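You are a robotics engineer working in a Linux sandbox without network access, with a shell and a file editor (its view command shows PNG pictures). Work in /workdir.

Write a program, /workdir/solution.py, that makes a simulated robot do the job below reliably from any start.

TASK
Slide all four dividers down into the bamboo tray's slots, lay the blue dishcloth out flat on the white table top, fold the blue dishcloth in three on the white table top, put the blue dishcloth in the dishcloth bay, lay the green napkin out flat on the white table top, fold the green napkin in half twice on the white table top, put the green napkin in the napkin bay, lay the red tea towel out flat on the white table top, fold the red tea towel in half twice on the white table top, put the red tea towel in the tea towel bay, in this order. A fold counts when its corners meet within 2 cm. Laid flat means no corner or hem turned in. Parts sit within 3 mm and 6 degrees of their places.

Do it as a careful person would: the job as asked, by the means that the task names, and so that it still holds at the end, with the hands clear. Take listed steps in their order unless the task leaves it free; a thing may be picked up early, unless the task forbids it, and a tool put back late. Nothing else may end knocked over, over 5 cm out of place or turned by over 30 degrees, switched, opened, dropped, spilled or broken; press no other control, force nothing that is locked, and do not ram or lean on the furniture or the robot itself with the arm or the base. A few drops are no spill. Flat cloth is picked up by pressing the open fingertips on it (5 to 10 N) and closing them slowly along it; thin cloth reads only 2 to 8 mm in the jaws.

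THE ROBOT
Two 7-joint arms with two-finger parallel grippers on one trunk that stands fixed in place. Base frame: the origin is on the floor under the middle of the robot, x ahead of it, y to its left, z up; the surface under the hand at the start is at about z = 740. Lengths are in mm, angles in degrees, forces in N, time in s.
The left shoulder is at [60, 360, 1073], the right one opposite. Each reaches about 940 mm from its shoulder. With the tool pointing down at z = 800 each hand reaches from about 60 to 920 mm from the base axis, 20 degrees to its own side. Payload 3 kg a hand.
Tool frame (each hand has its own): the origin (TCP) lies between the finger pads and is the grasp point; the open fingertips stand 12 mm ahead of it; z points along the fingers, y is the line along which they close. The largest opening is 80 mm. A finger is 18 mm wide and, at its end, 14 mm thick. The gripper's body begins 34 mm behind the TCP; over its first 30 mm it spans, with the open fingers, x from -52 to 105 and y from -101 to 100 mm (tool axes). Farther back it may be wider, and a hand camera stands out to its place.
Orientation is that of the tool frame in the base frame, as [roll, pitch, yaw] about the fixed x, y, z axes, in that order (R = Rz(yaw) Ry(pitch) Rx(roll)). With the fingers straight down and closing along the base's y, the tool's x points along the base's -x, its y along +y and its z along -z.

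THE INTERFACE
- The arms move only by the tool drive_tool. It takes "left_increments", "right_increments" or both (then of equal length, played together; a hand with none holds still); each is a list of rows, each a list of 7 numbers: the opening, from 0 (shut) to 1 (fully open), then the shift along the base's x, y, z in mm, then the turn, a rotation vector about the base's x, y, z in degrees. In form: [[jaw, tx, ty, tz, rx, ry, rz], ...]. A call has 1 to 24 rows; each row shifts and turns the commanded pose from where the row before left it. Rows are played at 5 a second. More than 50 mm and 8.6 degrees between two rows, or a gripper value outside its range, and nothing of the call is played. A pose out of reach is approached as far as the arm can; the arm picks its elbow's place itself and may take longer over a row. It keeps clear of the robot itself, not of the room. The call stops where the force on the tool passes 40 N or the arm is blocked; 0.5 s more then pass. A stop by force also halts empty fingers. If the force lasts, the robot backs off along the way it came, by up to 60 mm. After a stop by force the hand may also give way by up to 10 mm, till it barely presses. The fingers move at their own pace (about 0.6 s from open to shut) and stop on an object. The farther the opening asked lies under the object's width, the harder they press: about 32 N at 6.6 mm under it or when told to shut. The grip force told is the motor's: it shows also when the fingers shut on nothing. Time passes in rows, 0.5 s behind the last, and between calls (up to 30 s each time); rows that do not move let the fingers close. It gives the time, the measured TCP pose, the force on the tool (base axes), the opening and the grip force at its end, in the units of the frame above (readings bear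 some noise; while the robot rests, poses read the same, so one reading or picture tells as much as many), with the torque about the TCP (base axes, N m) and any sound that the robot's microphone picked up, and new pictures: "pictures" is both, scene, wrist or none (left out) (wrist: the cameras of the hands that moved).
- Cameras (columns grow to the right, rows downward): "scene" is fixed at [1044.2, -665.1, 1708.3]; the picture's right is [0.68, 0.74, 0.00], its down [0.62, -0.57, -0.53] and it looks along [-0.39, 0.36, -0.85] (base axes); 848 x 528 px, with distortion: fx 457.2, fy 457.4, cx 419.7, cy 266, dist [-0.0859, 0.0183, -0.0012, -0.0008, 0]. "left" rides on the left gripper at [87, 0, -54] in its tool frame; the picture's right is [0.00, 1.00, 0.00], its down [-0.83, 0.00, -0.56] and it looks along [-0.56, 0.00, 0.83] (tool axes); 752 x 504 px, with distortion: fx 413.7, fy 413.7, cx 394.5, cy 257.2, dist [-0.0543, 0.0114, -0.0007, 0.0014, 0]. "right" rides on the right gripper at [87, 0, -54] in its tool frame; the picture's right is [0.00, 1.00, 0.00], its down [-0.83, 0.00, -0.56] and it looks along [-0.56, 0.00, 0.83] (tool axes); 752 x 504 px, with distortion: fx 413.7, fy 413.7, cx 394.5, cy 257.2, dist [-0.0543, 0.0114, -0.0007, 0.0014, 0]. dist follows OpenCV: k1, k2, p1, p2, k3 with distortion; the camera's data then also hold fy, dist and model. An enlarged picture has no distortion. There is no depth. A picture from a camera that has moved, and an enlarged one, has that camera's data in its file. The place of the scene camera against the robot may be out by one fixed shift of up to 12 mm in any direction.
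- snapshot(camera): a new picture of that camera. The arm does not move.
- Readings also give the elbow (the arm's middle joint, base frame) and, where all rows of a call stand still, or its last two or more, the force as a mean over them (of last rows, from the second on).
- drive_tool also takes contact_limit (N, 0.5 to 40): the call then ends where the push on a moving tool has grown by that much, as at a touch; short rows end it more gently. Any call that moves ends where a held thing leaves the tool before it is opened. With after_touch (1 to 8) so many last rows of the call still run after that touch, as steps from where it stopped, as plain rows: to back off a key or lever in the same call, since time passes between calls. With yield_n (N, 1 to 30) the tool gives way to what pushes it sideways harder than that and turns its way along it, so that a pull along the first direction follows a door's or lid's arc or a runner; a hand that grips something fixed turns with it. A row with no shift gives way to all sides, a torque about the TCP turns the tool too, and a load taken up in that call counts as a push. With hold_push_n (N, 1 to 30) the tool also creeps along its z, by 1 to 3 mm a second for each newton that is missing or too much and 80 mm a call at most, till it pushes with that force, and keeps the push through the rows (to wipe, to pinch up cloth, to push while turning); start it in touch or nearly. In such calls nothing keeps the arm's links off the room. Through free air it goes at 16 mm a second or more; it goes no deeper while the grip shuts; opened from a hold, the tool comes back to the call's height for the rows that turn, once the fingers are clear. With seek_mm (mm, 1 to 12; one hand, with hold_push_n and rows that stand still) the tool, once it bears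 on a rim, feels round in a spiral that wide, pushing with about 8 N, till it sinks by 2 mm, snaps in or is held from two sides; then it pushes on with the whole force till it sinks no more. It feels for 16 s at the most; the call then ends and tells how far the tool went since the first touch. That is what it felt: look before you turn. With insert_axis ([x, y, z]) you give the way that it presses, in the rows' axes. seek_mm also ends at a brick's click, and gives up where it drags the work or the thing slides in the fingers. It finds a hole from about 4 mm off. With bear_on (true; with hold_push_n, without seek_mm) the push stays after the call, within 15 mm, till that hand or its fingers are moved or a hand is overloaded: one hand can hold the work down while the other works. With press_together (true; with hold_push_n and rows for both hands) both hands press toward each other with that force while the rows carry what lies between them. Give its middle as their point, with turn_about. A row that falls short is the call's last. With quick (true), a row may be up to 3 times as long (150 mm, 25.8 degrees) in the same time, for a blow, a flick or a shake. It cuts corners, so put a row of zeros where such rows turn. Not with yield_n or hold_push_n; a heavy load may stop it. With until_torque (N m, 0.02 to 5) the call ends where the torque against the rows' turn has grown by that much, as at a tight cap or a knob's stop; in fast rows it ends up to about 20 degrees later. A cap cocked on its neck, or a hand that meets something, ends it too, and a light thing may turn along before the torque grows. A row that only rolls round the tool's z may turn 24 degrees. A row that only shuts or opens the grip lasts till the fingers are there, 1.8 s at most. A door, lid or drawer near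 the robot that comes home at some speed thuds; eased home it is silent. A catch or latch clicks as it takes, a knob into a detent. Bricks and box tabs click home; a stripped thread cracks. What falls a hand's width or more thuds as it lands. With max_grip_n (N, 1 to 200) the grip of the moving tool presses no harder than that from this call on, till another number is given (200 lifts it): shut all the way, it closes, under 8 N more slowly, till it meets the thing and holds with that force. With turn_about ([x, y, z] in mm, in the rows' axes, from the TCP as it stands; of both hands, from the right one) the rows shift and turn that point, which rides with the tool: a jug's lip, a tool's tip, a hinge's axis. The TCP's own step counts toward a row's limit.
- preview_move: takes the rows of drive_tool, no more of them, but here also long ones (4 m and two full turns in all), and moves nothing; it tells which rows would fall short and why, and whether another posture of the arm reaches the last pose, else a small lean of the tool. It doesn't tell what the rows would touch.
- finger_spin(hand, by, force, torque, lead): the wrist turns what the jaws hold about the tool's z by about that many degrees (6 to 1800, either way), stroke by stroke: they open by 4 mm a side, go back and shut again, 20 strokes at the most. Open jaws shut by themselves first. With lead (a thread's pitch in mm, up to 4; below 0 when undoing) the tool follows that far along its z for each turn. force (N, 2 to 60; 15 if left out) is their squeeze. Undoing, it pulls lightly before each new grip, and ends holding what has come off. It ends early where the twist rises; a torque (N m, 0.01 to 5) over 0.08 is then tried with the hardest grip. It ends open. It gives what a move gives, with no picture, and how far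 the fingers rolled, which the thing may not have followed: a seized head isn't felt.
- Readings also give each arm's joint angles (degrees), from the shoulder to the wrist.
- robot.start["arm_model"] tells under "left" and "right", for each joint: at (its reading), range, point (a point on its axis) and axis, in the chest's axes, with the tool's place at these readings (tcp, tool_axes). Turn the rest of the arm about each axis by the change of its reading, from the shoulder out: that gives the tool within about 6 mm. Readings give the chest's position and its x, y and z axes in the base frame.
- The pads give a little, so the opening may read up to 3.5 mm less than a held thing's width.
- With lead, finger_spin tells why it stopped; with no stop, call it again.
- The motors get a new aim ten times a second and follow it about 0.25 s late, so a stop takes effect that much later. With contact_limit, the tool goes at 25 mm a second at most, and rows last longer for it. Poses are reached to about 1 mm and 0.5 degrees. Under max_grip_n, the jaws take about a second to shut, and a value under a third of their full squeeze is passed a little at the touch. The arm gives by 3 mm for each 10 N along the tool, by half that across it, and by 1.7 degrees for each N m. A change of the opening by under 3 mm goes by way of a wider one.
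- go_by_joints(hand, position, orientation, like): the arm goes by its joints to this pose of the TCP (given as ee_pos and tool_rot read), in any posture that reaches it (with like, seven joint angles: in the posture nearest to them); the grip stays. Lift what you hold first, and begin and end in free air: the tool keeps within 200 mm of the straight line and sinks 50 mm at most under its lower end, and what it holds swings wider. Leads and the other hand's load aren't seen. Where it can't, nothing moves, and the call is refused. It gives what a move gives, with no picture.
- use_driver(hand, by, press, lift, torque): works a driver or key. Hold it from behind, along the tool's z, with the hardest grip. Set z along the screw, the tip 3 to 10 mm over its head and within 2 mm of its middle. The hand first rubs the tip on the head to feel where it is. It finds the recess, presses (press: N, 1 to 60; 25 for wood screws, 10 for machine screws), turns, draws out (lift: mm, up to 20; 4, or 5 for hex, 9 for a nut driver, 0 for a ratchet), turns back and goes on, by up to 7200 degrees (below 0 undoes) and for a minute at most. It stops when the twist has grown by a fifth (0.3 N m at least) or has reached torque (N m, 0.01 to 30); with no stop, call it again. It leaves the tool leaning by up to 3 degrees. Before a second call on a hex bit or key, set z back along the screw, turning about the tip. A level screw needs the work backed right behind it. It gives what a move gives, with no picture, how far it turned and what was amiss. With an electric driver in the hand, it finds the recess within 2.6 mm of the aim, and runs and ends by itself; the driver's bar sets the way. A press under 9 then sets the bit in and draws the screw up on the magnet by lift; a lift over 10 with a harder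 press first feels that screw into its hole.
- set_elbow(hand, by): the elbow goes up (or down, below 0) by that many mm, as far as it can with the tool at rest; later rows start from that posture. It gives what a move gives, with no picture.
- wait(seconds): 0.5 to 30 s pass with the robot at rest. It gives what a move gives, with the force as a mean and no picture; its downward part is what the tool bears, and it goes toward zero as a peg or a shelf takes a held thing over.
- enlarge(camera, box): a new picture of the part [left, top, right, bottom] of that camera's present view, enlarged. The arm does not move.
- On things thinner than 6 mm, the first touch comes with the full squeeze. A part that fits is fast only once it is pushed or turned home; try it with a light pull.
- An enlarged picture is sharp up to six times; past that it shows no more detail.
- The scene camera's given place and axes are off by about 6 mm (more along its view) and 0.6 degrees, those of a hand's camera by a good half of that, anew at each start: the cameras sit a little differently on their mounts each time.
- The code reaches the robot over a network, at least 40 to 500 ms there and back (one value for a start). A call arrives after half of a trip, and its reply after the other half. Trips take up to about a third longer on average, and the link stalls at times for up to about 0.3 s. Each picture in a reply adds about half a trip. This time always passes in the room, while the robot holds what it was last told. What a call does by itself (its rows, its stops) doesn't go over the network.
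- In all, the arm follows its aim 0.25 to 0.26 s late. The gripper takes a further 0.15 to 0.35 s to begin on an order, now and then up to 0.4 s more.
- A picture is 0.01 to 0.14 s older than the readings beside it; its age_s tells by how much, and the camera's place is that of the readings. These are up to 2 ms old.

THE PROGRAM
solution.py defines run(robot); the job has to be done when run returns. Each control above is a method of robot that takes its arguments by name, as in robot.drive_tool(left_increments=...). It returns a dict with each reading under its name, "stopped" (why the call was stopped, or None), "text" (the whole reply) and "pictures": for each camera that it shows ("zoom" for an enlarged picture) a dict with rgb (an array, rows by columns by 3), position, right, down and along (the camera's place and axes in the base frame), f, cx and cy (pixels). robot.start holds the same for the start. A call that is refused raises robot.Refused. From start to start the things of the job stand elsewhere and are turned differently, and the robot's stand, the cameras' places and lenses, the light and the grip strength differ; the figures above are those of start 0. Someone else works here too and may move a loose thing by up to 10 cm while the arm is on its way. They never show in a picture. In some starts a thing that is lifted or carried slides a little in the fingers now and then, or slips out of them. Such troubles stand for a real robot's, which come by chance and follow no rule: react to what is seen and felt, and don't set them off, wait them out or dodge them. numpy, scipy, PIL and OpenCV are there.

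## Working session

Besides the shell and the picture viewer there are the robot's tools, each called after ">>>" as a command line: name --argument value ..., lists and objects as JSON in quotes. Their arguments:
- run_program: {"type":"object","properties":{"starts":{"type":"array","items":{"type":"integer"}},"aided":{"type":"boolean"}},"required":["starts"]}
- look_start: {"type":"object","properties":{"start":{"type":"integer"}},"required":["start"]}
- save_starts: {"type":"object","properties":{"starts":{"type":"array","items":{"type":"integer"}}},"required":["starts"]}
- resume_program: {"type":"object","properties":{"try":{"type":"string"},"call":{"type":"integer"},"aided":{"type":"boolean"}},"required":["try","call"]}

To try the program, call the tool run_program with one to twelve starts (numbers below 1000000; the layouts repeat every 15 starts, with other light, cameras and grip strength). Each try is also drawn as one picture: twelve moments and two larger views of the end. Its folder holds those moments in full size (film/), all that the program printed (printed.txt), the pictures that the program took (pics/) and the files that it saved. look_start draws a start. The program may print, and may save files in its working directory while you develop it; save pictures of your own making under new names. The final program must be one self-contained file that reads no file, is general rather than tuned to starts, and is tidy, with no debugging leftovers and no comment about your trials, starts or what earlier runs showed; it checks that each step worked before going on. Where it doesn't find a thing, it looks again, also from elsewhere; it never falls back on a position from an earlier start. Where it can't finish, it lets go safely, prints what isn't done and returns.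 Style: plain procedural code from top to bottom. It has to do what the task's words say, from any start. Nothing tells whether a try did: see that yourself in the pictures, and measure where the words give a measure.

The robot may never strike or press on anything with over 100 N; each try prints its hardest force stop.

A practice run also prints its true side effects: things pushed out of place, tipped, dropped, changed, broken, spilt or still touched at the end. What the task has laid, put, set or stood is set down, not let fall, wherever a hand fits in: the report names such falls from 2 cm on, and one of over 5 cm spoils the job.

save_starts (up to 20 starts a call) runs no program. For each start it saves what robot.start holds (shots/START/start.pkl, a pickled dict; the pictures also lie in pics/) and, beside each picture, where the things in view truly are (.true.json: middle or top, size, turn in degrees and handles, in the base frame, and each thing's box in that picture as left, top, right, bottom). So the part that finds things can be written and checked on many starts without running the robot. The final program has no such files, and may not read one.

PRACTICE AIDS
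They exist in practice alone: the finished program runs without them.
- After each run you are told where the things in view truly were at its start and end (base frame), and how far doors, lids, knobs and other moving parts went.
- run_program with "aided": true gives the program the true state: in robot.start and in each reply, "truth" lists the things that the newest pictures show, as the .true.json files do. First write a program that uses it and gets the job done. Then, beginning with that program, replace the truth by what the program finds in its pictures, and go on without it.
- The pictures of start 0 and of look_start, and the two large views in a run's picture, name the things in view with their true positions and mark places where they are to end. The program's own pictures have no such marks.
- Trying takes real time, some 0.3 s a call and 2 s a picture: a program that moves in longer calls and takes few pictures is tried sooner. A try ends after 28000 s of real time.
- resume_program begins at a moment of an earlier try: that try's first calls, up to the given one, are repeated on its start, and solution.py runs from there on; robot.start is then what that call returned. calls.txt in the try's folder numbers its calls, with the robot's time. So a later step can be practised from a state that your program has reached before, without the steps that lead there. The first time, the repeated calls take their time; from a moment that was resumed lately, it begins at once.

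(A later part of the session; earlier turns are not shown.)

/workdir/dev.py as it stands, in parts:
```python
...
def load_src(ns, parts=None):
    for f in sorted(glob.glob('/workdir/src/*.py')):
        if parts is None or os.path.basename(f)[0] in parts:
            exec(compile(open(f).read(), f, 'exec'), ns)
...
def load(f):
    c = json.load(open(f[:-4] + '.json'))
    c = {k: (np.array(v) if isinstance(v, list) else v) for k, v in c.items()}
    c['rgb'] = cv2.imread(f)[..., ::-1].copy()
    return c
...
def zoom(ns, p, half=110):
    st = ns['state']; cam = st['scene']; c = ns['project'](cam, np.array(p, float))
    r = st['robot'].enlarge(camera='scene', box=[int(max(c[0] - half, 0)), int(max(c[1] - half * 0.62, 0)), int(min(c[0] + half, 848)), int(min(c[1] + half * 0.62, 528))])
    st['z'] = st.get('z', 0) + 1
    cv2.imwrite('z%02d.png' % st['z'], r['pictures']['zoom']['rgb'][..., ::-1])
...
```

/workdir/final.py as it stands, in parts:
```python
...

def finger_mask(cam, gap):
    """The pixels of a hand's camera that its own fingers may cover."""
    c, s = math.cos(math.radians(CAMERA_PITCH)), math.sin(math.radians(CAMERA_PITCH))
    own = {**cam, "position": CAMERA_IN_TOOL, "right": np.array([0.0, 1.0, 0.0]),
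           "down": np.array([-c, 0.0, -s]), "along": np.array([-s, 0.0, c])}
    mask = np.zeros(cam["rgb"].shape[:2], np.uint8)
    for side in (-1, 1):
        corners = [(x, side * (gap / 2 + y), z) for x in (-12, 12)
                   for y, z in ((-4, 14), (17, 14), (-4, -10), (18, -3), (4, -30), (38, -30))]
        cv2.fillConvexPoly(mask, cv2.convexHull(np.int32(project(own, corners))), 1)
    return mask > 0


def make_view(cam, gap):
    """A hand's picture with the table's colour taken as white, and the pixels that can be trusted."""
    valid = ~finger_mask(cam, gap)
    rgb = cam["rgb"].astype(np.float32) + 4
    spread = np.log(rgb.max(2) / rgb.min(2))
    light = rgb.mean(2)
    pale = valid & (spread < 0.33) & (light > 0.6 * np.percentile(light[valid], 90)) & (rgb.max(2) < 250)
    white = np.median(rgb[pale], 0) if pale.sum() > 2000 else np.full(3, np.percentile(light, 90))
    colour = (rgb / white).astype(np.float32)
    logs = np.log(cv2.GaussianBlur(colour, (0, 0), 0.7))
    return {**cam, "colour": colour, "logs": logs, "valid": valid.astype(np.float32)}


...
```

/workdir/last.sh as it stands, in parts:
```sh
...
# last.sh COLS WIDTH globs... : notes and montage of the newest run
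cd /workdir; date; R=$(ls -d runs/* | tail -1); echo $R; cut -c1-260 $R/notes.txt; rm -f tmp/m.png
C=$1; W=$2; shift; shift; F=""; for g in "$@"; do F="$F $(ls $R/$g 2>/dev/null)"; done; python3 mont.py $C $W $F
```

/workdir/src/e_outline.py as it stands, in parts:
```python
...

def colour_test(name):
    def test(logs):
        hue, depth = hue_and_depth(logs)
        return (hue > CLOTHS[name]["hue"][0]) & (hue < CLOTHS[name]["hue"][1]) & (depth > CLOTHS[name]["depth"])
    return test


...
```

```bash
cd /workdir; cat src/d_dividers.py
```

```text
# ---------------------------------------------------------------- putting the dividers in

GRIP_HEIGHT = 36.0
CARRY_HEIGHT = TABLE + TRAY_RIM + GRIP_HEIGHT + 22


def survey():
    """Find the table's edge and the tray, and learn how the right camera sits on its mount."""
    views, pose = [], None
    for target, tilt in (((700, -480), 24), ((620, -300), 0), ((620, -650), 0)):
        if pose is None:
            views.append(look("right", target, 500, 0, park("left"), tilts=(tilt,)))
            state["edge"] = table_edge(views)
            pose = None if state["edge"] is None else search_tray(views)
    for _ in range(3):
        if pose is None:
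            return False
        views = [look("right", pose[:2] + [20, 0], 420, 170),
                 look("right", pose[:2] + [0, 20], 420, 90),
                 look("right", pose[:2] + [-100, 20], 300, 50, tilts=(34,)),
                 look("right", pose[:2] + [-110, 0], 380, 0, tilts=(20,))]
        pose = search_tray(views[1:2])
        if pose is not None:
            pose = fit_outline(views[1:2], TRAY, pose, (16, 6))[0]
            pose, points, mount = fit_outline(views, TRAY, pose, (14, 8, 4, 2), calibrate=True)
            views = [remounted(v, mount) for v in views]
            if all(len(fit_outline([v], TRAY, pose, (2,), free=[])[1]) > 30 for v in views):
                break
    else:
        return False
    state["mount"]["right"] = mount
    state["edge"] = table_edge(views) or state["edge"]
    state["tray"] = pose
    labels = [placed(pose, [[(side * x + dx, y, TRAY_FLOOR) for y in range(-44, 45, 2)]
                            for x, _ in BAYS.values() for dx in (-5, 0, 5)]) for side in (1, -1)]
    lettering = [np.abs(np.diff(sample(views[1]["logs"], project(views[1], p))[..., 0], 2)).mean() for p in labels]
    state["way round"] = 1 if lettering[0] > lettering[1] else -1
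    note("calibrated", pose, len(points), mount, lettering, state["edge"])
    return True


def locate_tray():
    """Measure the tray's pose anew; gives the picture, or None where the tray isn't found."""
    for height, yaw in ((420, 90), (480, 150), (500, 30)):
        view = look("right", state["tray"][:2] + [0, 20], height, yaw)
        pose, points, _ = fit_outline([view], tray_shape(), state["tray"], (10, 4, 2))
        if not tray_is_pinned(points):
            pose = search_tray([view])
            if pose is None:
                continue
            pose, points, _ = fit_outline([view], tray_shape(), pose, (24, 10, 4, 2))
        if tray_is_pinned(points):
            state["tray"] = pose
            note("tray", pose[[0, 1, 3]], len(points))
            return view
    return None


def slot_place(n, tray=None):
    return placed(state["tray"] if tray is None else tray, [slot_offset(n), 0, 0])


def holds(hand, width):
    return abs(opening(hand) - width) < 4


def let_go_of_wood(hand="right", gap=28):
    go(way(hand, jaw=gap), way(hand, at(aim(hand)[0], max(aim(hand)[0][2], CARRY_HEIGHT) + 10), speed=200))


def slide_tray(goal):
    """Slide the tray over the table to a pose, by the seated divider that is best in reach."""
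    def ease(n):
        ends = [slot_place(n, pose) + (TRAY_RIM + 30) * UP for pose in (state["tray"], goal)]
        return min(0, *[reach_margin("right", p, DOWN) for p in ends]) - abs(slot_offset(n)) / 50

    n = max(state["filled"], key=ease)
    grip, R = slot_place(n) + (TRAY_RIM - 3) * UP, tool(state["tray"][3] + 90)
    go(way("right", at(grip, CARRY_HEIGHT), R, 28, speed=450))
    if not go(way("right", grip + 22 * UP), way("right", grip, speed=60))["stopped"]:
        go(way("right", jaw=0))
        if holds("right", DIVIDER_THICKNESS):
            go(way("right", at(slot_place(n, goal), grip[2]), tool(goal[3] + 90), speed=110))
            state["tray"] = goal.copy()
    let_go_of_wood()


def finger_room(p, R, gap, others):
    """How far the open fingers stay from the tray and from the other dividers."""
    points = [(x, side * (gap / 2 + y), z) for x in (-9, 9) for side in (-1, 1)
              for y, z in ((0, 12), (7, 12), (14, 12), (7, 4), (14, 4), (14, -4), (19, -11), (24, -18), (12, -18), (30, -28))]
    things = [(tray_shape(), state["tray"])] + [(DIVIDER, other) for other in others]
    return min(distance_to(shape, pose, p + np.array(points) @ R.T).min() for shape, pose in things)


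def free_spot(views, others):
    """The pose in which a divider could stand clear of everything, where both hands reach it."""
    box = (state["edge"] + 15, 800, state["tray"][1] + 100, state["tray"][1] + 700)
    grid = plane_grid(box, TABLE + 20, 5.0)
    free = (table_map(views, box, TABLE, 5.0, lambda logs: is_table(logs) | is_walnut(logs, 55)) > 0.4) & ~inside_tray(grid, 5)
    for other in others:
        free &= distance_to(DIVIDER, other, grid) > 3
    room = 5 * ndimage.distance_transform_edt(np.pad(ndimage.binary_closing(free, iterations=1), 1))[1:-1, 1:-1]
    far = np.maximum(np.linalg.norm(grid[..., :2] + [0, 55] - SHOULDER["left"][:2], axis=-1) - 740, 0)
    best = (-np.inf, None)
    for yaw in range(60, 121, 3):
        line = np.zeros((61, 61), bool)
        line[tuple(np.int32(np.outer(heading(yaw)[:2], np.arange(-30, 31)) + 30.5))] = True
        score = np.minimum(ndimage.minimum_filter(room, footprint=line, mode="constant"), 55) - far / 3 - abs(yaw - 90) / 8
        if score.max() > best[0]:
            best = (score.max(), np.r_[grid.reshape(-1, 3)[score.argmax()], yaw, 0, 0])
    return best[1]


def stand_divider_down(hand, spot, R):
    """Stand the held divider on the table with the fingers over this spot, pressed level, and let go."""
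    height = max(aim(hand)[0][2], CARRY_HEIGHT + 20)
    go(way(hand, at(aim(hand)[0], height), speed=120), way(hand, at(spot, height), R, speed=200))
    if opening(hand) > 8:
        go(way(hand, at(spot, TABLE + 75), speed=120))
        go(way(hand, at(spot, TABLE + FINGERTIP + 1), speed=25), contact_limit=8)
    let_go_of_wood(hand, max(opening(hand) + 12, 24))


def fetch_divider(pose):
    """Draw a divider that stands beyond upright reach nearer, with the hand leaning out to it."""
    yaw = pose[3] % 180
    choices = [(lean, along) for lean in range(0, 23, 2) for along in sorted(range(-120, 121, 20), key=abs)]
    choices.sort(key=lambda c: c[0] + abs(c[1]) / 12)
    margins = [reach_margin("right", placed(pose, [along, 0, 13]), tool(yaw, lean, yaw - 90)) for lean, along in choices]
    lean, along = choices[int(np.argmax(np.minimum(margins, 1)))]
    grip, R = placed(pose, [along, 0, 13]), tool(yaw, lean, yaw - 90)
    note("fetch", pose[[0, 1, 3]], lean, along)
    go(way("right", grip - 80 * R[:, 2] - 15 * heading(yaw - 90), R, 44, speed=450))
    if not go(way("right", grip - 25 * R[:, 2]), way("right", grip, speed=100))["stopped"]:
        go(way("right", jaw=0))
        if holds("right", DIVIDER_THICKNESS):
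            nearer = grip + [min(720 - pose[0], -60), 10, 1]
            go(way("right", grip + [-25, 0, 2], speed=80), way("right", nearer, tool(yaw), speed=120))
            go(way("right", nearer - 10 * UP, speed=25), contact_limit=4)
    let_go_of_wood(gap=36)


def pick_divider(pose):
    """Measure a standing divider from right above, and lift it by its middle. Gives its pose, or None."""
    view = look("right", pose, 390, pose[3] % 180)
    near = standing_dividers([view], (pose[0] - 150, pose[0] + 150, pose[1] - 250, pose[1] + 250))
    near.sort(key=lambda p: distance_to(DIVIDER, p, pose[:3]))
    if not near or np.linalg.norm(near[0][:2] - pose[:2]) > 40:
        return None
    pose, points, _ = fit_outline([view], DIVIDER, near[0], (3, 2))
    note("pick", pose[[0, 1, 3]], len(points), (points[:, 1] > 5).sum(), (points[:, 1] < -5).sum(), (points[:, 0] > 149).sum(), (points[:, 0] < -149).sum())
    if min((points[:, 1] > 5).sum(), (points[:, 1] < -5).sum()) < 5 or (np.abs(points[:, 0]) > 149).sum() < 3:
        return None
    grip, R = at(pose, TABLE + GRIP_HEIGHT), tool(pose[3] % 180)
    gap = next((gap for gap in (34, 28, 23) if finger_room(grip, R, gap, near[1:]) > 5), 19)
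    go(way("right", grip + 100 * UP, R, 60, speed=450), pictures="wrist")
    again, points, _ = fit_outline([view_of("right")], DIVIDER, pose, (10, 4))
    if len(points) < 12 or (np.abs(own_axes(pose, again[:3]))[:2] > [18, 6]).any():
        note("   again", again - pose, len(points))
        return None
    go(way("right", grip + 22 * UP, jaw=gap), way("right", rows=1))
    if not go(way("right", grip + 12 * UP), way("right", grip, speed=60))["stopped"]:
        go(way("right", jaw=0))
        if holds("right", DIVIDER_THICKNESS):
            state["off middle"] = (position("right") - pose[:3]) @ heading(pose[3] % 180)
            state["grip height"] = position("right")[2] - TABLE
            room = min([distance_to(DIVIDER, other, spine(pose)).min() for other in near[1:]], default=100)
            inward = np.clip(state["edge"] + 75 - spine(pose)[:, 0].min(), 0, max(room - 30, 0))
            pose[0] += inward
            go(way("right", grip + [inward, 0, 1], speed=120), way("right", at(pose, CARRY_HEIGHT), speed=150))
            return pose
    let_go_of_wood(gap=gap)
    return None


def insert_divider(n):
    """Slide the held divider into slot n.

    It is rolled and tipped so that one lower corner dips between the ribs, shifted along itself till that end meets
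    the wall, levelled, shifted across till it meets the ribs, and then stood upright and pushed down."""
    yaw = state["tray"][3]
    across, along = heading(yaw), heading(yaw + 90)
    upright = tool(yaw + 90)
    low_edge = upright.T @ (-6 * across - state["grip height"] * UP)
    middle = slot_place(n) + state["off middle"] * along

    def rolled(edge, roll, tip=0.0, **pace):
        R = turn(across, -tip) @ tool(yaw + 90, roll, yaw)
        return way("right", edge - R @ low_edge, R, **pace)

    edge = middle - 3 * across + (TRAY_RIM + 1.2) * UP
    before, beyond = edge - 5.5 * along, edge + 4.5 * along
    if holds("right", DIVIDER_THICKNESS):
        go(way("right", at(middle, CARRY_HEIGHT), upright, speed=220), rolled(before + 12 * UP, 15, 2), rolled(before, 15, 2, rows=3),
           rolled(before, 15, 2), rolled(beyond, 15, 2, rows=5), rolled(beyond - 4.5 * UP, 15, rows=3))
    if not holds("right", DIVIDER_THICKNESS):
        return False
    z0, f0 = position("right")[2], np.r_[state["reply"]["right_force"], state["reply"]["right_torque"][0] * 10]
    edge = beyond - 4.5 * UP
    go(rolled(edge, 15, rows=3), rolled(edge - 2 * along - 11 * across, 15, rows=7), hold_push_n=3)
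    z1, f1 = position("right")[2], np.r_[state["reply"]["right_force"], state["reply"]["right_torque"][0] * 10]
    edge = aim("right")[0] + aim("right")[1] @ low_edge
    go(*[rolled(edge, roll) for roll in (12, 9, 6, 3, 0)], hold_push_n=3)
    z2 = position("right")[2]
    seat = TABLE + TRAY_FLOOR + state["grip height"]
    if holds("right", DIVIDER_THICKNESS):
        go(way("right", at(aim("right")[0] + 0.5 * across, seat - 6), upright, speed=25), contact_limit=8)
    note("insert", n, np.round([z1 - z0, z2 - z0, position("right")[2] - seat], 1), f0, f1, state["reply"]["right_torque"][0], opening("right"))
    if not holds("right", DIVIDER_THICKNESS) or position("right")[2] > seat + 4:
        return False
    go(way("right", at(middle, seat), speed=25))
    let_go_of_wood()
    return True


def turn_divider_over(spot):
    """Pass a divider that the right hand holds flat to the left one, which stands it on its edge."""
    giving, taking = tool(180, 45, 90), tool(0, 45, -90)
    p = np.array([700.0, state["tray"][1] + TRAY_WIDTH + 70, 880.0])
    grip = p + [-110, 0, 0] + 6 * giving[:, 2] - 10 * taking[:, 2]
    go(way("right", at(p, 900), tool(135), speed=200), both(way("right", p, giving), way("left", grip - 130 * taking[:, 2], taking, 64)))
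    if holds("right", DIVIDER_HEIGHT):
        go(way("left", grip, speed=100))
        go(way("left", jaw=0))
    note("handover", opening("left"), opening("right"), state["reply"]["left_force"])
    if holds("left", DIVIDER_THICKNESS):
        go(way("right", jaw=75), way("right", p - 80 * giving[:, 2], speed=150), way("right", p + [-60, -230, 130], tool(110), speed=400))
        go(way("left", R=tool(0)))
        stand_divider_down("left", spot[:3] + (110 - state["off middle"]) * heading(spot[3]), tool(spot[3] - 180))
    else:
        go(way("left", jaw=70), way("left", grip - 130 * taking[:, 2]), park("left"))
        stand_divider_down("right", spot[:3] - state["off middle"] * heading(spot[3]), tool(spot[3]))
    go(way("left", at(aim("left")[0], 950), jaw=80, speed=400), park("left"))


def shift_stray(pose, height, standing):
    """Press on a divider that the fingers can't take, and draw it into reach, or toward the side with more room."""
    def room(p):
        return min(distance_to(shape, place, at(p, TABLE + 40)) for shape, place in
                   [(tray_shape()[3:] or tray_shape(), state["tray"])] + [(DIVIDER, other) for other in standing])

    top, yaw = pose[:3] + height / 2 * UP, pose[3] % 180
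    beyond = -reach_margin("right", top + 40 * UP, DOWN)
    if beyond < 10:
        shift, R = max((side * 28 * heading(yaw + 90) for side in (1, -1)), key=lambda s: room(top + 0.6 * s)), tool(yaw)
    elif inside_tray(top) and state["filled"] and state["tray"][0] > state["edge"] + 150:
        slide_tray(state["tray"] - [min(beyond + 30, state["tray"][0] - state["edge"] - 110), 0, 0, 0, 0, 0])
        return True
    else:
        behind = state["tray"][1] + TRAY_WIDTH / 2 + 25 - spine(pose)[:, 1].min()
        shift = np.array([0, behind + 10, 0]) if behind > 15 and not inside_tray(top) else np.array([-beyond - 50, 0, 0])
        top = top + 40 * (shift[1] > 0) * heading(yaw)
        R = reaching("right", top + np.maximum(shift, 0) + 20 * UP, tool(180))
    go(way("right", top - 80 * R[:, 2], R, 0, speed=450), way("right", top - (FINGERTIP + 15) * R[:, 2], speed=120))
    go(way("right", rows=10), hold_push_n=5)
    go(way("right", aim("right")[0] + shift, speed=max(np.linalg.norm(shift) / 4, 30)), hold_push_n=5)
    go(way("right", aim("right")[0] - 90 * R[:, 2]))
    return True


def rescue_divider(views, standing):
    """Find a divider that lies or leans somewhere, and stand it on the table. Gives whether one was moved."""
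    y = state["tray"][1]
    views = views + [look("right", (x, y + 40), 430, 90) for x in (500, 640, 800)]
    for shape in DIVIDER_SHAPES:
        strays = stray_dividers(views, shape, (250, 1100, y - 260, y + 700), standing)
        note("strays", np.round(strays, 1).tolist())
        if strays:
            break
    else:
        return False
    pose, yaw = strays[0], strays[0][3] % 180
    close = [look("right", pose[:3] + side * heading(yaw + 90), 380, yaw) for side in (120, 0)]
    box = (pose[0] - 180, pose[0] + 180, pose[1] - 220, pose[1] + 220)
    guesses = [pose, pose + [0, 0, 0, 0, 0, 90]] + stray_dividers(close, shape, box, standing)[:1]
    strays = best_dividers(close + views, shape, guesses, (8, 4, 2), ANYHOW, 0.5, standing)
    note("closer", np.round(strays, 1).tolist())
    if not strays:
        return False
    pose, yaw = strays[0], strays[0][3] % 180
    axis = axes_of(pose)[:, 0] * -np.sign(axes_of(pose)[:, 0] @ heading(yaw))
    sine, cosine = np.abs(heading(pose[5])[1::-1])
    width, height = 12 * cosine + 41 * sine, 41 * cosine + 12 * sine
    flat, choices = width > height, []
    R = tool(yaw, np.clip(-math.degrees(math.asin(axis[2])), -10, 16) * (width > height), yaw)
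    for along in range(-15, 91, 15) if flat else range(-75, 76, 15):
        p = pose[:3] + along * axis + (height / 2 - 6) * UP
        p[2] = max(p[2], TABLE + FINGERTIP + 1.5 + TRAY_FLOOR * inside_tray(p, 35))
        for play in (22, 15, 9):
            room = min(finger_room(p, R, width + play, standing), play / 2, reach_margin("right", p, R) + 15)
            choices.append((room - abs(along - 55 * flat) / 30, room, along, width + play, p))
    _, room, along, gap, grip = max(choices, key=lambda c: c[0])
    note("rescue", flat, room, along, gap, grip)
    if room < 1:
        return shift_stray(pose, height, standing)
    spot = free_spot(views, standing)
    note("spot", spot)
    go(way("right", grip + 70 * UP, R, gap, speed=450), way("right", grip + 30 * UP))
    go(way("right", grip, speed=25), contact_limit=10)
    go(way("right", jaw=0))
    state["off middle"] = along
    note("gripped", opening("right"), position("right") - grip)
    if opening("right") > 8:
        go(way("right", at(grip, max(grip[2] + 40, CARRY_HEIGHT) + 45), speed=100))
    if holds("right", DIVIDER_HEIGHT):
        turn_divider_over(spot)
    elif opening("right") > 8:
        stand_divider_down("right", spot[:3] - along * heading(spot[3]), tool(spot[3]))
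    else:
        let_go_of_wood()
    return True


def put_in_dividers():
    """Fill the four slots, nearest first; the tray is drawn nearer for a slot beyond reach."""
    filled, waiting, doubt, fruitless = state["filled"], [], False, 0
    for _ in range(40):
        if len(filled) == 4 or fruitless == 3:
            break
        if not waiting:
            y = state["tray"][1] + TRAY_WIDTH / 2 + 210
            views = [look("right", (x + 50 * fruitless, y), 430, 90 - 25 * fruitless, tilts=(12, 24, 34)) for x in (540, 760)]
            waiting = standing_dividers(views, (0, 1100, y - 320, y + 420), 1.6 if doubt else 0.8)
            note("loose", np.round(waiting, 1)[:, [0, 1, 3]].tolist() if waiting else [])
            doubt = False
            if len(waiting) + len(filled) < 4 and locate_tray() is not None and rescue_divider(views, waiting):
                waiting, fruitless = [], 0
                continue
            fruitless = 0 if waiting else fruitless + 1
            if not waiting:
                continue
        waiting.sort(key=lambda p: reach_margin("right", p[:3], DOWN) - 130 * (spine(p)[:, 0].min() < state["edge"] + 40))
        pose = waiting.pop()
        if reach_margin("right", at(pose, TABLE + GRIP_HEIGHT + 100), DOWN) < 8:
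            fetch_divider(pose)
            waiting = []
            continue
        n = min((k for k in range(4) if k not in filled), key=lambda k: slot_place(k)[0])
        short = next(d for d in range(0, 600, 5) if reach_margin("right", at(slot_place(n), CARRY_HEIGHT) - [d, 0, 0], DOWN) > -3)
        if short and filled and locate_tray() is not None:
            slide_tray(state["tray"] - [short + 10, 0, 0, 0, 0, 0])
        if locate_tray() is None:
            break
        pose = pick_divider(pose)
        if pose is not None and insert_divider(n):
            filled.append(n)
            continue
        waiting, doubt = [], pose is None
        if holds("right", DIVIDER_THICKNESS):
            stand_divider_down("right", pose, tool(pose[3] % 180))
        else:
            go(way("right", at(aim("right")[0], CARRY_HEIGHT + 60)))
    return len(filled) == 4


def put_tray_back():
    for _ in range(3):
        if not state["filled"] or locate_tray() is None or (np.abs(state["tray"] - state["home"])[ON_TABLE] < [8, 8, 3]).all():
            break
        slide_tray(state["home"])


def calibrate_left_camera():
    """Learn how the left camera sits on its mount, from the tray, whose pose is known."""
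    x, y = state["tray"][0], max(state["tray"][1] + 380, -80)
    go(way("right", [330, -620, 1100], tool(60), speed=450))
    views = []
    for eye, yaw, tilt in (((x - 130, y, 1060), -90, 34), ((x - 250, y - 40, 1100), -50, 34), ((x - 110, y + 20, 1150), -110, 28)):
        go(way("left", *camera_pose(eye, yaw, tilt), 80, speed=450), pictures="wrist")
        views.append(view_of("left"))
    _, points, mount = fit_outline(views, tray_shape(), state["tray"], (14, 8, 4, 2), [], True)
    if len(points) > 150 and np.abs(mount[:3]).max() < 11:
        state["mount"]["left"] = mount
    note("left", len(points), mount)
```

```bash
cd /workdir; cat dev.py exp6.py fake4.py build.py; ls runs | tail -15; ls tmp | head -80
```

```text
"""Development helpers: loads the source parts into one namespace and logs the calls."""
import glob, time, json, os, pickle
import numpy as np, cv2
def load_src(ns, parts=None):
    for f in sorted(glob.glob('/workdir/src/*.py')):
        if parts is None or os.path.basename(f)[0] in parts:
            exec(compile(open(f).read(), f, 'exec'), ns)
class Logged:
    def __init__(s, robot):
        s.r = robot; s.start = robot.start; s.Refused = robot.Refused; s.t0 = time.time(); s.n = 0; s.now = 0; s.cap = 1e9
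        s.log = open('calls.log', 'w'); s.truth = robot.start.get('truth')
    def __getattr__(s, name):
        def call(**kw):
            if s.now > s.cap: raise Cap()
            r = getattr(s.r, name)(**kw); s.n += 1; s.now = r.get('time') or s.now
            if r.get('truth'): s.truth = r['truth']
            opts = {k: v for k, v in kw.items() if 'increments' not in k}
            hs = [h for h in ('left', 'right') if h + '_increments' in kw]
            nrows = len(kw[hs[0] + '_increments']) if hs else 0
            line = '%d real %.0f sim %s %s rows %d %s' % (s.n, time.time() - s.t0, r.get('time'), name, nrows, opts)
            for h in hs:
                line += ' | %s %s %s f %s w %s' % (h[0], r[h + '_ee_pos'], r[h + '_tool_rot'], r.get(h + '_mean force', r[h + '_force']), r[h + '_grip_width']) + ' j ' + str([round(a) for a in r[h + '_joint angles']])
            if hs:
                tail = r['text'].split('chest axes')[-1].split('\n', 1)
                if len(tail) > 1: line += ' || ' + tail[1].replace('\n', ' / ')[:170]
                odd = [l for l in r['text'].split('chest axes')[0].split('\n') if l and not l.startswith(('time', 'left_', 'right_', 'chest')) and 'joints allow' not in l]
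                if odd: line += ' ## ' + ' / '.join(odd)[:250]
            s.log.write(line + '\n'); s.log.flush()
            return r
        return call
def things(truth, name): return [t for t in truth if t['name'] == name]
def load(f):
    c = json.load(open(f[:-4] + '.json'))
    c = {k: (np.array(v) if isinstance(v, list) else v) for k, v in c.items()}
    c['rgb'] = cv2.imread(f)[..., ::-1].copy()
    return c
def top(ns, cam, box, z=742, step=1.0, grid=True):
    im = ns['sample'](cam['rgb'], ns['project'](cam, ns['plane_grid'](box, z, step)))[..., ::-1].copy()
    if grid:
        for x in range(int(np.ceil(box[0] / 50) * 50), int(box[1]), 50):
            r = int((x - box[0]) / step); cv2.putText(im, str(x), (0, r + 4), 0, 0.35, (0, 0, 255), 1)
            for y in range(int(np.ceil(box[2] / 50) * 50), int(box[3]), 50):
                c = int((y - box[2]) / step); cv2.drawMarker(im, (c, r), (0, 0, 0), cv2.MARKER_CROSS, 3)
        for y in range(int(np.ceil(box[2] / 50) * 50), int(box[3]), 50):
            cv2.putText(im, str(y), (int((y - box[2]) / step) - 10, 10), 0, 0.35, (0, 0, 255), 1)
    return im
def quiet(ns):
    """Send the program's prints to notes.txt."""
    import builtins
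    f = open('notes.txt', 'w'); np.set_printoptions(precision=2, suppress=True, linewidth=200)
    def p(*a):
        r = ns['state'].get('robot'); builtins.print('[%s]' % getattr(r, 'n', ''), *a, file=f, flush=True)
    ns['print'] = p; cv2.setNumThreads(1)
def draw(ns, view, outline, corners=(), marks=(), text='', half=None):
    c = (outline.min(0) + outline.max(0)) / 2; h = half or max(np.ptp(outline, axis=0).max() / 2 + 25, 130)
    box = (c[0] - h, c[0] + h, c[1] - h, c[1] + h); k = 2 * h / 460
    im = top(ns, view, box, 742, k)
    px = lambda p: (int((p[1] - box[2]) / k), int((p[0] - box[0]) / k))
    for p in outline[::3]: cv2.circle(im, px(p), 0, (0, 255, 255))
    for q in corners:
        if q['rating'] > 0.04:
            cv2.line(im, px(q['tip']), px(q['tip'] - 10 * ns['heading'](q['inward'])), (0, 0, 0), 1)
            cv2.putText(im, '%d/%d' % (q['rating'] * 100, q['angle']), px(q['tip'] - 14 * ns['heading'](q['inward']) - [0, 10, 0]), 0, 0.45, (160, 0, 160), 1)
    for p in marks: cv2.circle(im, px(p), 8, (0, 200, 255), 2)
    cv2.putText(im, text, (30, 30), 0, 0.55, (0, 0, 0), 2)
    return im[:460, :460]
class Cap(Exception): pass
def dump_dividers(ns):
    """Practice only: get the dividers out of the work area by the true state."""
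    st, go, way, tool, at = ns['state'], ns['go'], ns['way'], ns['tool'], ns['at']
    y = st['tray'][1]
    for rep in range(3):
        ns['look']('right', (640, y + 330), 480, 90)
        ds = [d for d in things(st['robot'].truth, 'tray divider') if d['centre'][1] > y + 200 and d['centre'][2] > 700]
        if not ds: break
        for d in sorted(ds, key=lambda d: d['centre'][0]):
            p = at(d['centre'], max(d['centre'][2] + 10, 754)); a = d['yaw'] % 180
            lean = next((l for l in range(0, 40, 2) if ns['reach_margin']('right', p, tool(a, l, a - 90)) > 0), 40)
            R = tool(a, lean, a - 90)
            go(way('right', p - 70 * R[:, 2], R, 44 if d['centre'][2] > 755 else 70, speed=600), way('right', p, speed=200), way('right', jaw=0))
            go(way('right', p + [-20, 0, 100], speed=300), way('right', [560 + 10 * ds.index(d), y - 200, 880], tool(0), speed=600), way('right', jaw=70))
def bin_cloth(ns, name, to=None):
    st, go, way, at = ns['state'], ns['go'], ns['way'], ns['at']
    t = things(st['robot'].start['truth'], name)[0]; p = at(t['centre'], 760)
    h = 'left' if to is not None else 'right'
    if h == 'right' and ns['reach_margin'](h, p, ns['DOWN']) < -30:
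        bin_cloth(ns, name, np.array([620., 0, 0])); p = np.array([620., 0, 760])
    yaw = ns['tool'](-90 * ns['SIDE'][h])
    go(ns['both'](ns['carry'](h, p + [0, 0, 90], yaw, jaw=70, speed=500), ns['park'](ns['OTHER'][h])), ns['carry'](h, p + [0, 0, 6], yaw, speed=150), way(h, jaw=0))
    to = np.array([560 + 170 * (name[0] == 'g'), st['tray'][1] - 255, 0]) if to is None else to
    go(ns['carry'](h, at(p, 990), yaw), ns['carry'](h, at(to, 990), yaw, speed=400), ns['carry'](h, at(to, 835), yaw), way(h, jaw=70), ns['carry'](h, at(to, 950), yaw, speed=400))
def sweep_dividers(ns):
    """Practice only: shove the dividers off the near edge, by the true state."""
    st, go, way, tool, at = ns['state'], ns['go'], ns['way'], ns['tool'], ns['at']
    y = st['tray'][1]
    ds = [d for d in things(st['robot'].start['truth'], 'tray divider')]
    for rep in range(3):
        if not ds: break
        d = max(ds, key=lambda d: d['centre'][0]); x = d['centre'][0] + abs(np.cos(np.radians(d['yaw']))) * 60 + 30
        yy = d['centre'][1] if rep else np.mean([e['centre'][1] for e in ds])
        R = ns['reaching']('right', np.array([x, yy, 775]), tool(0))
        go(way('right', [x, yy, 850], R, 80, speed=600), way('right', [x, yy, 772], speed=300), way('right', [min(x, 780), yy, 770], tool(0), speed=240), way('right', [435, yy, 770], speed=240), way('right', [435, yy, 900], speed=600))
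        ns['look']('right', (640, y + 330), 480, 90)
        ds = [d for d in things(st['robot'].truth, 'tray divider') if d['centre'][1] > y + 190 and d['centre'][2] > 700]

def resumed(ns, robot, edge=460, y=-505):
    robot = Logged(robot); ns['begin'](robot); st = ns['state']
    st.update(edge=edge, tray=np.array([752., y, 740, 0, 0, 0]), drop=5, n=0, k=0, bite=0, press=7, watch=lambda tag: None); st['way round'] = 1
    return robot
def zoom(ns, p, half=110):
    st = ns['state']; cam = st['scene']; c = ns['project'](cam, np.array(p, float))
    r = st['robot'].enlarge(camera='scene', box=[int(max(c[0] - half, 0)), int(max(c[1] - half * 0.62, 0)), int(min(c[0] + half, 848)), int(min(c[1] + half * 0.62, 528))])
    st['z'] = st.get('z', 0) + 1
    cv2.imwrite('z%02d.png' % st['z'], r['pictures']['zoom']['rgb'][..., ::-1])
def restore(ns, folder):
    """Practice only: the calibration that an earlier try printed."""
    import re
    st = ns['state']
    for line in open('/workdir/runs/%s/notes.txt' % folder):
        groups = [np.array(g.split(), float) for g in re.findall(r'\[([-0-9. e]+)\]', line)[1:]]
        if ' calibrated ' in line:
            st['tray'] = groups[0]; st['mount']['right'] = groups[1]; st['edge'] = float(line.split()[-1])
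        elif re.match(r'\[\d+\] left \d+ \[', line): st['mount']['left'] = groups[0]

def hooks(ns, to_file=True):
    """note, shot and watch for the development lines of src/."""
    import builtins
    st = ns['state']; f = open('notes.txt', 'w') if to_file else None
    np.set_printoptions(precision=1, suppress=True, linewidth=250, legacy='1.25'); cv2.setNumThreads(1)
    def tidy(a):
        if isinstance(a, (float, np.floating)): return round(float(a), 2)
        if isinstance(a, dict): return {k: tidy(v) for k, v in a.items()}
        if isinstance(a, (list, tuple)): return [tidy(v) for v in a]
        return a
    def note(*a):
        builtins.print('[%s %.0f]' % (getattr(st.get('robot'), 'n', ''), st['reply']['time']), *map(tidy, a), file=f, flush=True)
    plain = ns['view_of']
    def view_of(hand):
        st['view'] = plain(hand); return st['view']
    def shot(tag, outline, corners=(), marks=(), fold=False):
        if outline is None: return note('shot', tag, None)
        st['n'] = st.get('n', 0) + 1; q = ns['quadrangle_of'](outline)
        note('shot', st['n'], tag, 'area', round(ns['area_of'](outline)), 'at', q.mean(0)[:2], ns['side_lengths'](q), np.array(ns['departure'](outline, q)))
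        if 'view' in st:
            cv2.imwrite('%s%02d.png' % ('f' if fold else 'r', st['n']), draw(ns, st['view'], outline, corners, marks, '%s %s' % (st.get('k', ''), tag), 110 if fold and np.ptp(outline, axis=0).max() < 205 else None))
    def watch(tag, half):
        if tag not in st.get('watched', ()): return
        if 'scene' not in st: st['scene'] = st['robot'].snapshot(camera='scene')['pictures']['scene']
        hs = [h for h in ns['HANDS'] if ns['aim'](h)[2] < 5] or ns['HANDS']
        p = np.mean([ns['position'](h) for h in hs], 0); p[2] = (p[2] + 740) / 2
        zoom(ns, p, half); note('watch', tag, st['z'], [ns['opening'](h) for h in hs])
    ns.update(note=note, print=note, view_of=view_of, shot=shot, watch=watch)
import sys, time, os, traceback
sys.path.insert(0, '/workdir')
import dev
dev.load_src(globals()); dev.hooks(globals())
def run(robot):
    robot = dev.Logged(robot); begin(robot)
    k = state['k'] = int(os.getcwd().split('start')[-1])
    names = list(CLOTHS); n = k % 3; name = names[n]
    state['watched'] = ('taut', 'laid', 'lifted', 'down', 'towed')
    try:
        survey(); state['home'] = state['tray'].copy()
        robot.cap = 520
        try:
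            note('DIVIDERS', put_in_dividers()); put_tray_back()
        except dev.Cap:
            robot.cap = 1e9; note('DIVIDERS capped'); let_go(HANDS)
        robot.cap = 1e9
        calibrate_left_camera()
        for other in names[:n]: dev.bin_cloth(globals(), other)
        robot.cap = min(robot.now + 480, 900)
        note('CLOTH', name)
        clear_work_area(names[1:] if n < 2 else [])
        note('RESULT', put_away(name))
        put_tray_back()
    except dev.Cap:
        note('CAPPED')
    except Exception:
        note(traceback.format_exc())
"""Kinematic dry run of the cloth stage on scripted outlines: catches crashes, rows out of reach and hands too close."""
import sys, os, glob, fake, numpy as np, dev, cv2
from scipy.spatial.transform import Rotation
os.makedirs('/workdir/tmp/dry', exist_ok=True); os.chdir('/workdir/tmp/dry')
ns = {}; dev.load_src(ns); dev.hooks(ns, False); st = ns['state']; h_ = ns['heading']
name = list(ns['CLOTHS'])[int(sys.argv[1])]; ty = float(sys.argv[2]); portrait = len(sys.argv) > 3
f = fake.Fake('/workdir/runs/027_start90', 0, lambda s, h: 3.0); d = f.drive_tool
taut = []
def drive(**kw):
    if kw.get('contact_limit') == 2.5:
        want = taut.pop(0); now = f.r['left_ee_pos'][1] - f.r['right_ee_pos'][1]; e = (want + 8 - now) / 2
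        kw['left_increments'] = [[0, 0, e / 4, 0, 0, 0, 0]] * 4; kw['right_increments'] = [[0, 0, -e / 4, 0, 0, 0, 0]] * 4
    for h in ('left', 'right'):
        p = np.array(f.r[h + '_ee_pos']); R = Rotation.from_euler('xyz', f.r[h + '_tool_rot'], degrees=True); worst = (0,); lean = (0,); low = (999,)
        for row in kw.get(h + '_increments', []):
            p = p + row[1:4]; R = Rotation.from_rotvec(row[4:], degrees=True) * R; M = R.as_matrix()
            m = ns['reach_margin'](h, p, M); l = round(np.degrees(np.arccos(np.clip(-M[2, 2], -1, 1))))
            if m < worst[0]: worst = (m, p.round(), l)
            if l > lean[0] and row[0] == 0: lean = (l, p.round())
            z = min((p + M @ c)[2] for c in [(x, y, -34) for x in (-32, 32) for y in (-100, 100)] + [(105, y, -34) for y in (-30, 30)])
            if z < low[0]: low = (round(z), p.round(), l)
        if worst[0] < -2: print('   OUT OF REACH', h, worst, sys._getframe(2).f_code.co_name)
        if lean[0] > 30: print('   lean', h, lean, sys._getframe(2).f_code.co_name)
        if low[0] < 755: print('   LOW BODY', h, low, sys._getframe(2).f_code.co_name)
    kw.pop('pictures', None); r = d(**kw); r['left_force'] = r['right_force'] = [0, 0, 7.]
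    if kw.get('contact_limit') == 2.5: r['stopped'] = 'taut'
    return r
f.drive_tool = drive; f.wait = lambda **kw: f.r
ns['begin'](f); st.update(edge=460, tray=np.array([752, ty, 740, 0, 0, 0.]), filled=[0, 1, 2, 3]); st['way round'] = 1; st['home'] = st['tray'].copy()
y0 = ns['work_place'](0)[1]
def poly(q):
    q = [np.array([*p[:2], 742.]) for p in q]; n = len(q)
    if np.cross(q[1] - q[0], q[2] - q[1])[2] < 0: q = q[::-1]
    o = np.vstack([np.linspace(q[i], q[(i + 1) % n], int(np.linalg.norm(q[i] - q[(i + 1) % n])), endpoint=False) for i in range(n)])
    return ns['ndimage'].gaussian_filter1d(o, 1.5, axis=0, mode='wrap'), np.zeros(len(o), bool)
def rect(c, a, la, lb):
    return poly([np.array([*c, 742.]) + sa * la / 2 * h_(a) + sb * lb / 2 * h_(a + 90) for sa, sb in ((-1, -1), (1, -1), (1, 1), (-1, 1))])
a, b = ns['CLOTHS'][name]['sides']; D = np.hypot(a, b); A, B = (b, a) if portrait else (a, b)
def holder(): return [h for h in ns['HANDS'] if ns['has_cloth'](h)][0]
def kite():
    h = holder(); p = ns['position'](h); t = -102 * ns['SIDE'][h]
    return poly([p, p + (D - 20) * h_(t), p + (a - 15) * h_(t + 35 * ns['SIDE'][h])])
def apex():
    h = holder(); p = ns['position'](h); t = -90 * ns['SIDE'][h]
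    return poly([p, p + (D - 40) * h_(t), p + (b - 20) * h_(t - np.degrees(np.arctan2(a, b)) * ns['SIDE'][h])])
taut += [D - 40, B - 35]
line = min(ns['bay_place'](name)[0], 735)
script = [lambda: rect((700, y0 + 300), 20, 110, 130), kite, apex, lambda: rect((455 + (A - 50) / 2, y0), 0, A - 50, B),
          lambda: rect(((533 if name[0] == 'b' else 478 if portrait else 490) + A / 2, y0), 1, A, B)]
if name[0] == 'b': script += [lambda: rect((575, y0), 0, 85, 250)] * 2 + [lambda: rect(ns['bay_place'](name)[:2], 0, 85, 250)]
else: script += [lambda: rect((665, y0 + 20), 45, b, a / 2)] + [lambda: rect((line - b / 4 * .707, y0 + 0.35 * b - 138 - b / 4 * .707), 45, b / 2, a / 2)] * 2 + [lambda: rect(ns['bay_place'](name)[:2], 90, b / 2, a / 2)]
it = iter(script); ns['outline_of'] = lambda *a: next(it)(); ns['view_of'] = lambda h: None; ns['locate_tray'] = lambda: 1
ns['holds'] = lambda *a: True
print(ns['put_away'](name), f.r['right_ee_pos'], st['tray'])
"""Builds the self-contained program from src/, without the development lines."""
import glob, re, sys, ast
text = ''.join(open(f).read() for f in sorted(glob.glob('/workdir/src/*.py')))
text = ''.join(l for l in text.splitlines(True) if not re.match(r'\s*(note|shot|watch)\(', l))
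tree = ast.parse(text)
names = [n.name for n in tree.body if isinstance(n, ast.FunctionDef)] + [t.id for n in tree.body if isinstance(n, ast.Assign) for t in ast.walk(n.targets[0]) if isinstance(t, ast.Name)]
print('unused:', [n for n in names if len(re.findall(r'\b%s\b' % n, text)) < 2], 'twice:', {n for n in names if names.count(n) > 1}, 'lines', text.count('\n'))
open(sys.argv[1] if len(sys.argv) > 1 else '/workdir/final.py', 'w').write(text)
028_start90
029_start89
030_start95
031_start100
031_start101
031_start102
031_start103
031_start104
031_start105
031_start106
031_start107
031_start96
031_start97
031_start98
031_start99
calls.log
dry
dry_div.py
f.png
jam.py
l.txt
m.png
m0.png
m1.png
m2.png
m3.png
start1
start2
start49
start51
start55
start57
start58
start84
start86
start89
x
```

```bash
cd /workdir; cp -r src old/src_0310; python3 - <<'E'
import glob, json, numpy as np
for f in sorted(glob.glob('runs/031_*/pics/000_scene.json'))+sorted(glob.glob('shots/*/pics/*scene.json')):
    c=json.load(open(f)); print(f, np.round(c['position']), np.round(c['along'],2), round(c['f']))
E
grep -h "watch laid" runs/031_*/notes.txt | head -30; ls runs/031_start100 runs/031_start100/pics | head -120
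```

```text
runs/031_start100/pics/000_scene.json [1004.  441. 1678.] [-0.29 -0.48 -0.83] 456
runs/031_start101/pics/000_scene.json [1258. -340. 1738.] [-0.53  0.2  -0.83] 567
runs/031_start102/pics/000_scene.json [1279. -713. 1509.] [-0.61  0.4  -0.68] 542
runs/031_start103/pics/000_scene.json [  766. -1174.  1731.] [-0.1   0.73 -0.68] 613
runs/031_start104/pics/000_scene.json [1208. -633. 1539.] [-0.54  0.41 -0.73] 535
runs/031_start105/pics/000_scene.json [1265. -612. 1580.] [-0.59  0.33 -0.73] 540
runs/031_start106/pics/000_scene.json [  782. -1012.  1484.] [-0.13  0.71 -0.7 ] 454
runs/031_start107/pics/000_scene.json [ 958. -789. 1659.] [-0.33  0.52 -0.79] 465
runs/031_start96/pics/000_scene.json [1146.  597. 1470.] [-0.49 -0.6  -0.63] 537
runs/031_start97/pics/000_scene.json [ 1221. -1169.  1584.] [-0.46  0.68 -0.58] 652
runs/031_start98/pics/000_scene.json [ 809.  642. 1478.] [-0.19 -0.72 -0.67] 453
runs/031_start99/pics/000_scene.json [ 908. -898. 1480.] [-0.27  0.67 -0.69] 464
shots/0/pics/000_scene.json [1044. -665. 1708.] [-0.39  0.36 -0.85] 457
shots/1/pics/000_scene.json [ 883.  630. 1482.] [-0.26 -0.7  -0.66] 475
shots/10/pics/000_scene.json [ 1133. -1042.  1746.] [-0.38  0.61 -0.69] 610
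shots/11/pics/000_scene.json [1218. -498. 1698.] [-0.51  0.31 -0.8 ] 538
shots/12/pics/000_scene.json [ 860.  622. 1517.] [-0.24 -0.68 -0.69] 464
shots/13/pics/000_scene.json [1243. -465. 1630.] [-0.57  0.3  -0.76] 511
shots/14/pics/000_scene.json [1054. -623. 1663.] [-0.39  0.39 -0.83] 488
shots/2/pics/000_scene.json [1363. -373. 1590.] [-0.67  0.14 -0.73] 625
shots/3/pics/000_scene.json [ 956. -816. 1543.] [-0.34  0.63 -0.7 ] 492
shots/4/pics/000_scene.json [ 903. -902. 1455.] [-0.26  0.69 -0.68] 461
shots/5/pics/000_scene.json [1310. -525. 1527.] [-0.63  0.35 -0.7 ] 563
shots/6/pics/000_scene.json [1321. -192. 1660.] [-0.64  0.08 -0.77] 634
shots/7/pics/000_scene.json [1331. -528. 1544.] [-0.64  0.3  -0.71] 561
shots/8/pics/000_scene.json [1118. -528. 1742.] [-0.4   0.25 -0.88] 577
shots/9/pics/000_scene.json [1293. -612. 2022.] [-0.43  0.31 -0.85] 658
[255 570] watch laid 3 [59.6, 59.7]
[299 681] watch laid 9 [60.2, 60.3]
[332 751] watch laid 11 [60.3, 60.5]
[118 283] watch laid 3 [60.6, 59.9]
[174 358] watch laid 3 [59.8, 59.1]
[202 434] watch laid 5 [59.6, 59.9]
[174 411] watch laid 4 [59.7, 60.0]
[208 501] watch laid 7 [60.4, 60.4]
[127 286] watch laid 3 [59.4, 60.3]
[169 401] watch laid 6 [59.9, 59.7]
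[215 510] watch laid 9 [59.7, 60.7]
[256 614] watch laid 12 [59.3, 59.4]
[293 665] watch laid 11 [59.7, 60.3]
[235 536] watch laid 7 [60.1, 60.3]
[165 407] watch laid 3 [60.0, 59.6]
[233 584] watch laid 7 [60.2, 59.7]
[255 648] watch laid 9 [59.9, 60.8]
[297 761] watch laid 12 [59.8, 59.9]
[279 621] watch laid 2 [60.4, 60.0]
[299 666] watch laid 4 [59.7, 60.4]
[319 710] watch laid 6 [60.3, 59.5]
[339 752] watch laid 8 [59.9, 59.5]
[358 795] watch laid 10 [60.0, 60.5]
[377 837] watch laid 12 [60.4, 59.5]
[396 878] watch laid 14 [59.7, 60.3]
[193 386] watch laid 3 [60.0, 59.6]
[297 759] watch laid 5 [60.1, 60.5]
[404 863] watch laid 6 [60.0, 60.2]
runs/031_start100:
calls.log
calls.txt
f10.png
f11.png
f12.png
film
film.png
notes.txt
pics
printed.txt
r01.png
r02.png
r03.png
r04.png
r05.png
r06.png
r07.png
r08.png
r09.png
r13.png
r14.png
r15.png
r16.png
r17.png
solution.py
z01.png
z02.png
z03.png
z04.png
z05.png
z06.png
z07.png
z08.png
z09.png
z10.png
z11.png

runs/031_start100/pics:
000_left.json
000_left.png
000_right.json
000_right.png
000_scene.json
000_scene.png
001_left.json
001_left.png
001_right.json
001_right.png
002_right.json
002_right.png
004_right.json
004_right.png
005_right.json
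005_right.png
006_right.json
006_right.png
008_right.json
008_right.png
009_right.json
009_right.png
011_right.json
011_right.png
012_right.json
012_right.png
014_right.json
014_right.png
029_right.json
029_right.png
030_right.json
030_right.png
032_right.json
032_right.png
047_right.json
047_right.png
048_right.json
048_right.png
050_right.json
050_right.png
066_right.json
066_right.png
068_right.json
068_right.png
069_right.json
069_right.png
070_right.json
070_right.png
071_right.json
071_right.png
088_right.json
088_right.png
089_right.json
089_right.png
090_right.json
090_right.png
091_right.json
091_right.png
093_right.json
093_right.png
108_right.json
108_right.png
109_right.json
109_right.png
110_right.json
110_right.png
112_right.json
112_right.png
113_right.json
113_right.png
126_right.json
126_right.png
132_right.json
132_right.png
134_right.json
134_right.png
135_right.json
135_right.png
150_right.json
150_right.png
151_right.json
```

```bash
cd /workdir; cat > tmp/veto.py <<'E'
import sys, glob, re, numpy as np, cv2
sys.path.insert(0,'/workdir'); import dev
ns={}; dev.load_src(ns)
ims=[]
for d in sorted(glob.glob('runs/031_*')):
    k=int(d.split('start')[1]); name=list(ns['CLOTHS'])[k%3]
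    txt=open(d+'/notes.txt').read()
    ty=float(re.search(r'calibrated \[\s*\S+\s+(\S+)',txt).group(1)); y=np.clip(ty+505,-60,60)
    zs=sorted(glob.glob(d+'/pics/*zoom.png'))
    span=None
    for l in txt.split('\n'):
        m=re.search(r'stretched \d+ (\d+)',l)
        if m: span=int(m.group(1))
        m=re.search(r'watch laid (\d+)',l)
        if m:
            cam=dev.load(zs[int(m.group(1))-1]); 
            ns['finger_mask']=lambda cam,gap: np.zeros(cam['rgb'].shape[:2],bool)
            v=ns['make_view'](cam,0)
            length=370 if name[0]=='r' and span<290 else 250
            box=(460+55,460+length-85,y-span/2+10,y+span/2-10)
            t=ns['table_map']([v],box,743,4,ns['colour_test'](name))
            s=np.nanmean(t); print(k,name,span,round(s,2),round(np.isnan(t).mean(),2))
            im=dev.top(ns,cam,(400,830,y-215,y+215),742,1.5,False)
            cv2.rectangle(im,(int((box[2]-y+215)/1.5),int((box[0]-400)/1.5)),(int((box[3]-y+215)/1.5),int((box[1]-400)/1.5)),(0,255,255))
            cv2.putText(im,'%d %.2f'%(k,s),(5,20),0,0.6,(0,0,0),2); ims.append(im)
while len(ims)%7: ims.append(0*ims[0])
cv2.imwrite('tmp/m.png',np.vstack([np.hstack(ims[i:i+7]) for i in range(0,len(ims),7)]))
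E
python3 tmp/veto.py
```

```text
100 green napkin 204 1.0 0.01
100 green napkin 238 0.66 0.04
100 green napkin 196 0.0 0.01
101 red tea towel 324 0.0 0.23
102 blue dishcloth 204 0.99 0.02
102 blue dishcloth 216 0.0 0.02
103 green napkin 199 0.1 0.0
103 green napkin 200 0.85 0.0
104 red tea towel 221 0.82 0.37
104 red tea towel 237 0.83 0.37
104 red tea towel 240 0.75 0.36
104 red tea towel 351 0.74 0.13
105 blue dishcloth 207 0.14 0.06
106 green napkin 188 0.0 0.0
107 red tea towel 230 0.87 0.11
107 red tea towel 243 0.87 0.12
107 red tea towel 249 0.85 0.13
107 red tea towel 315 0.0 0.04
96 blue dishcloth 221 1.0 0.09
96 blue dishcloth 222 1.0 0.09
96 blue dishcloth 224 1.0 0.08
96 blue dishcloth 222 0.96 0.09
96 blue dishcloth 197 0.97 0.06
96 blue dishcloth 218 1.0 0.08
96 blue dishcloth 223 1.0 0.09
97 green napkin 211 0.0 0.0
98 red tea towel 333 0.83 0.07
99 blue dishcloth 211 0.89 0.0
```

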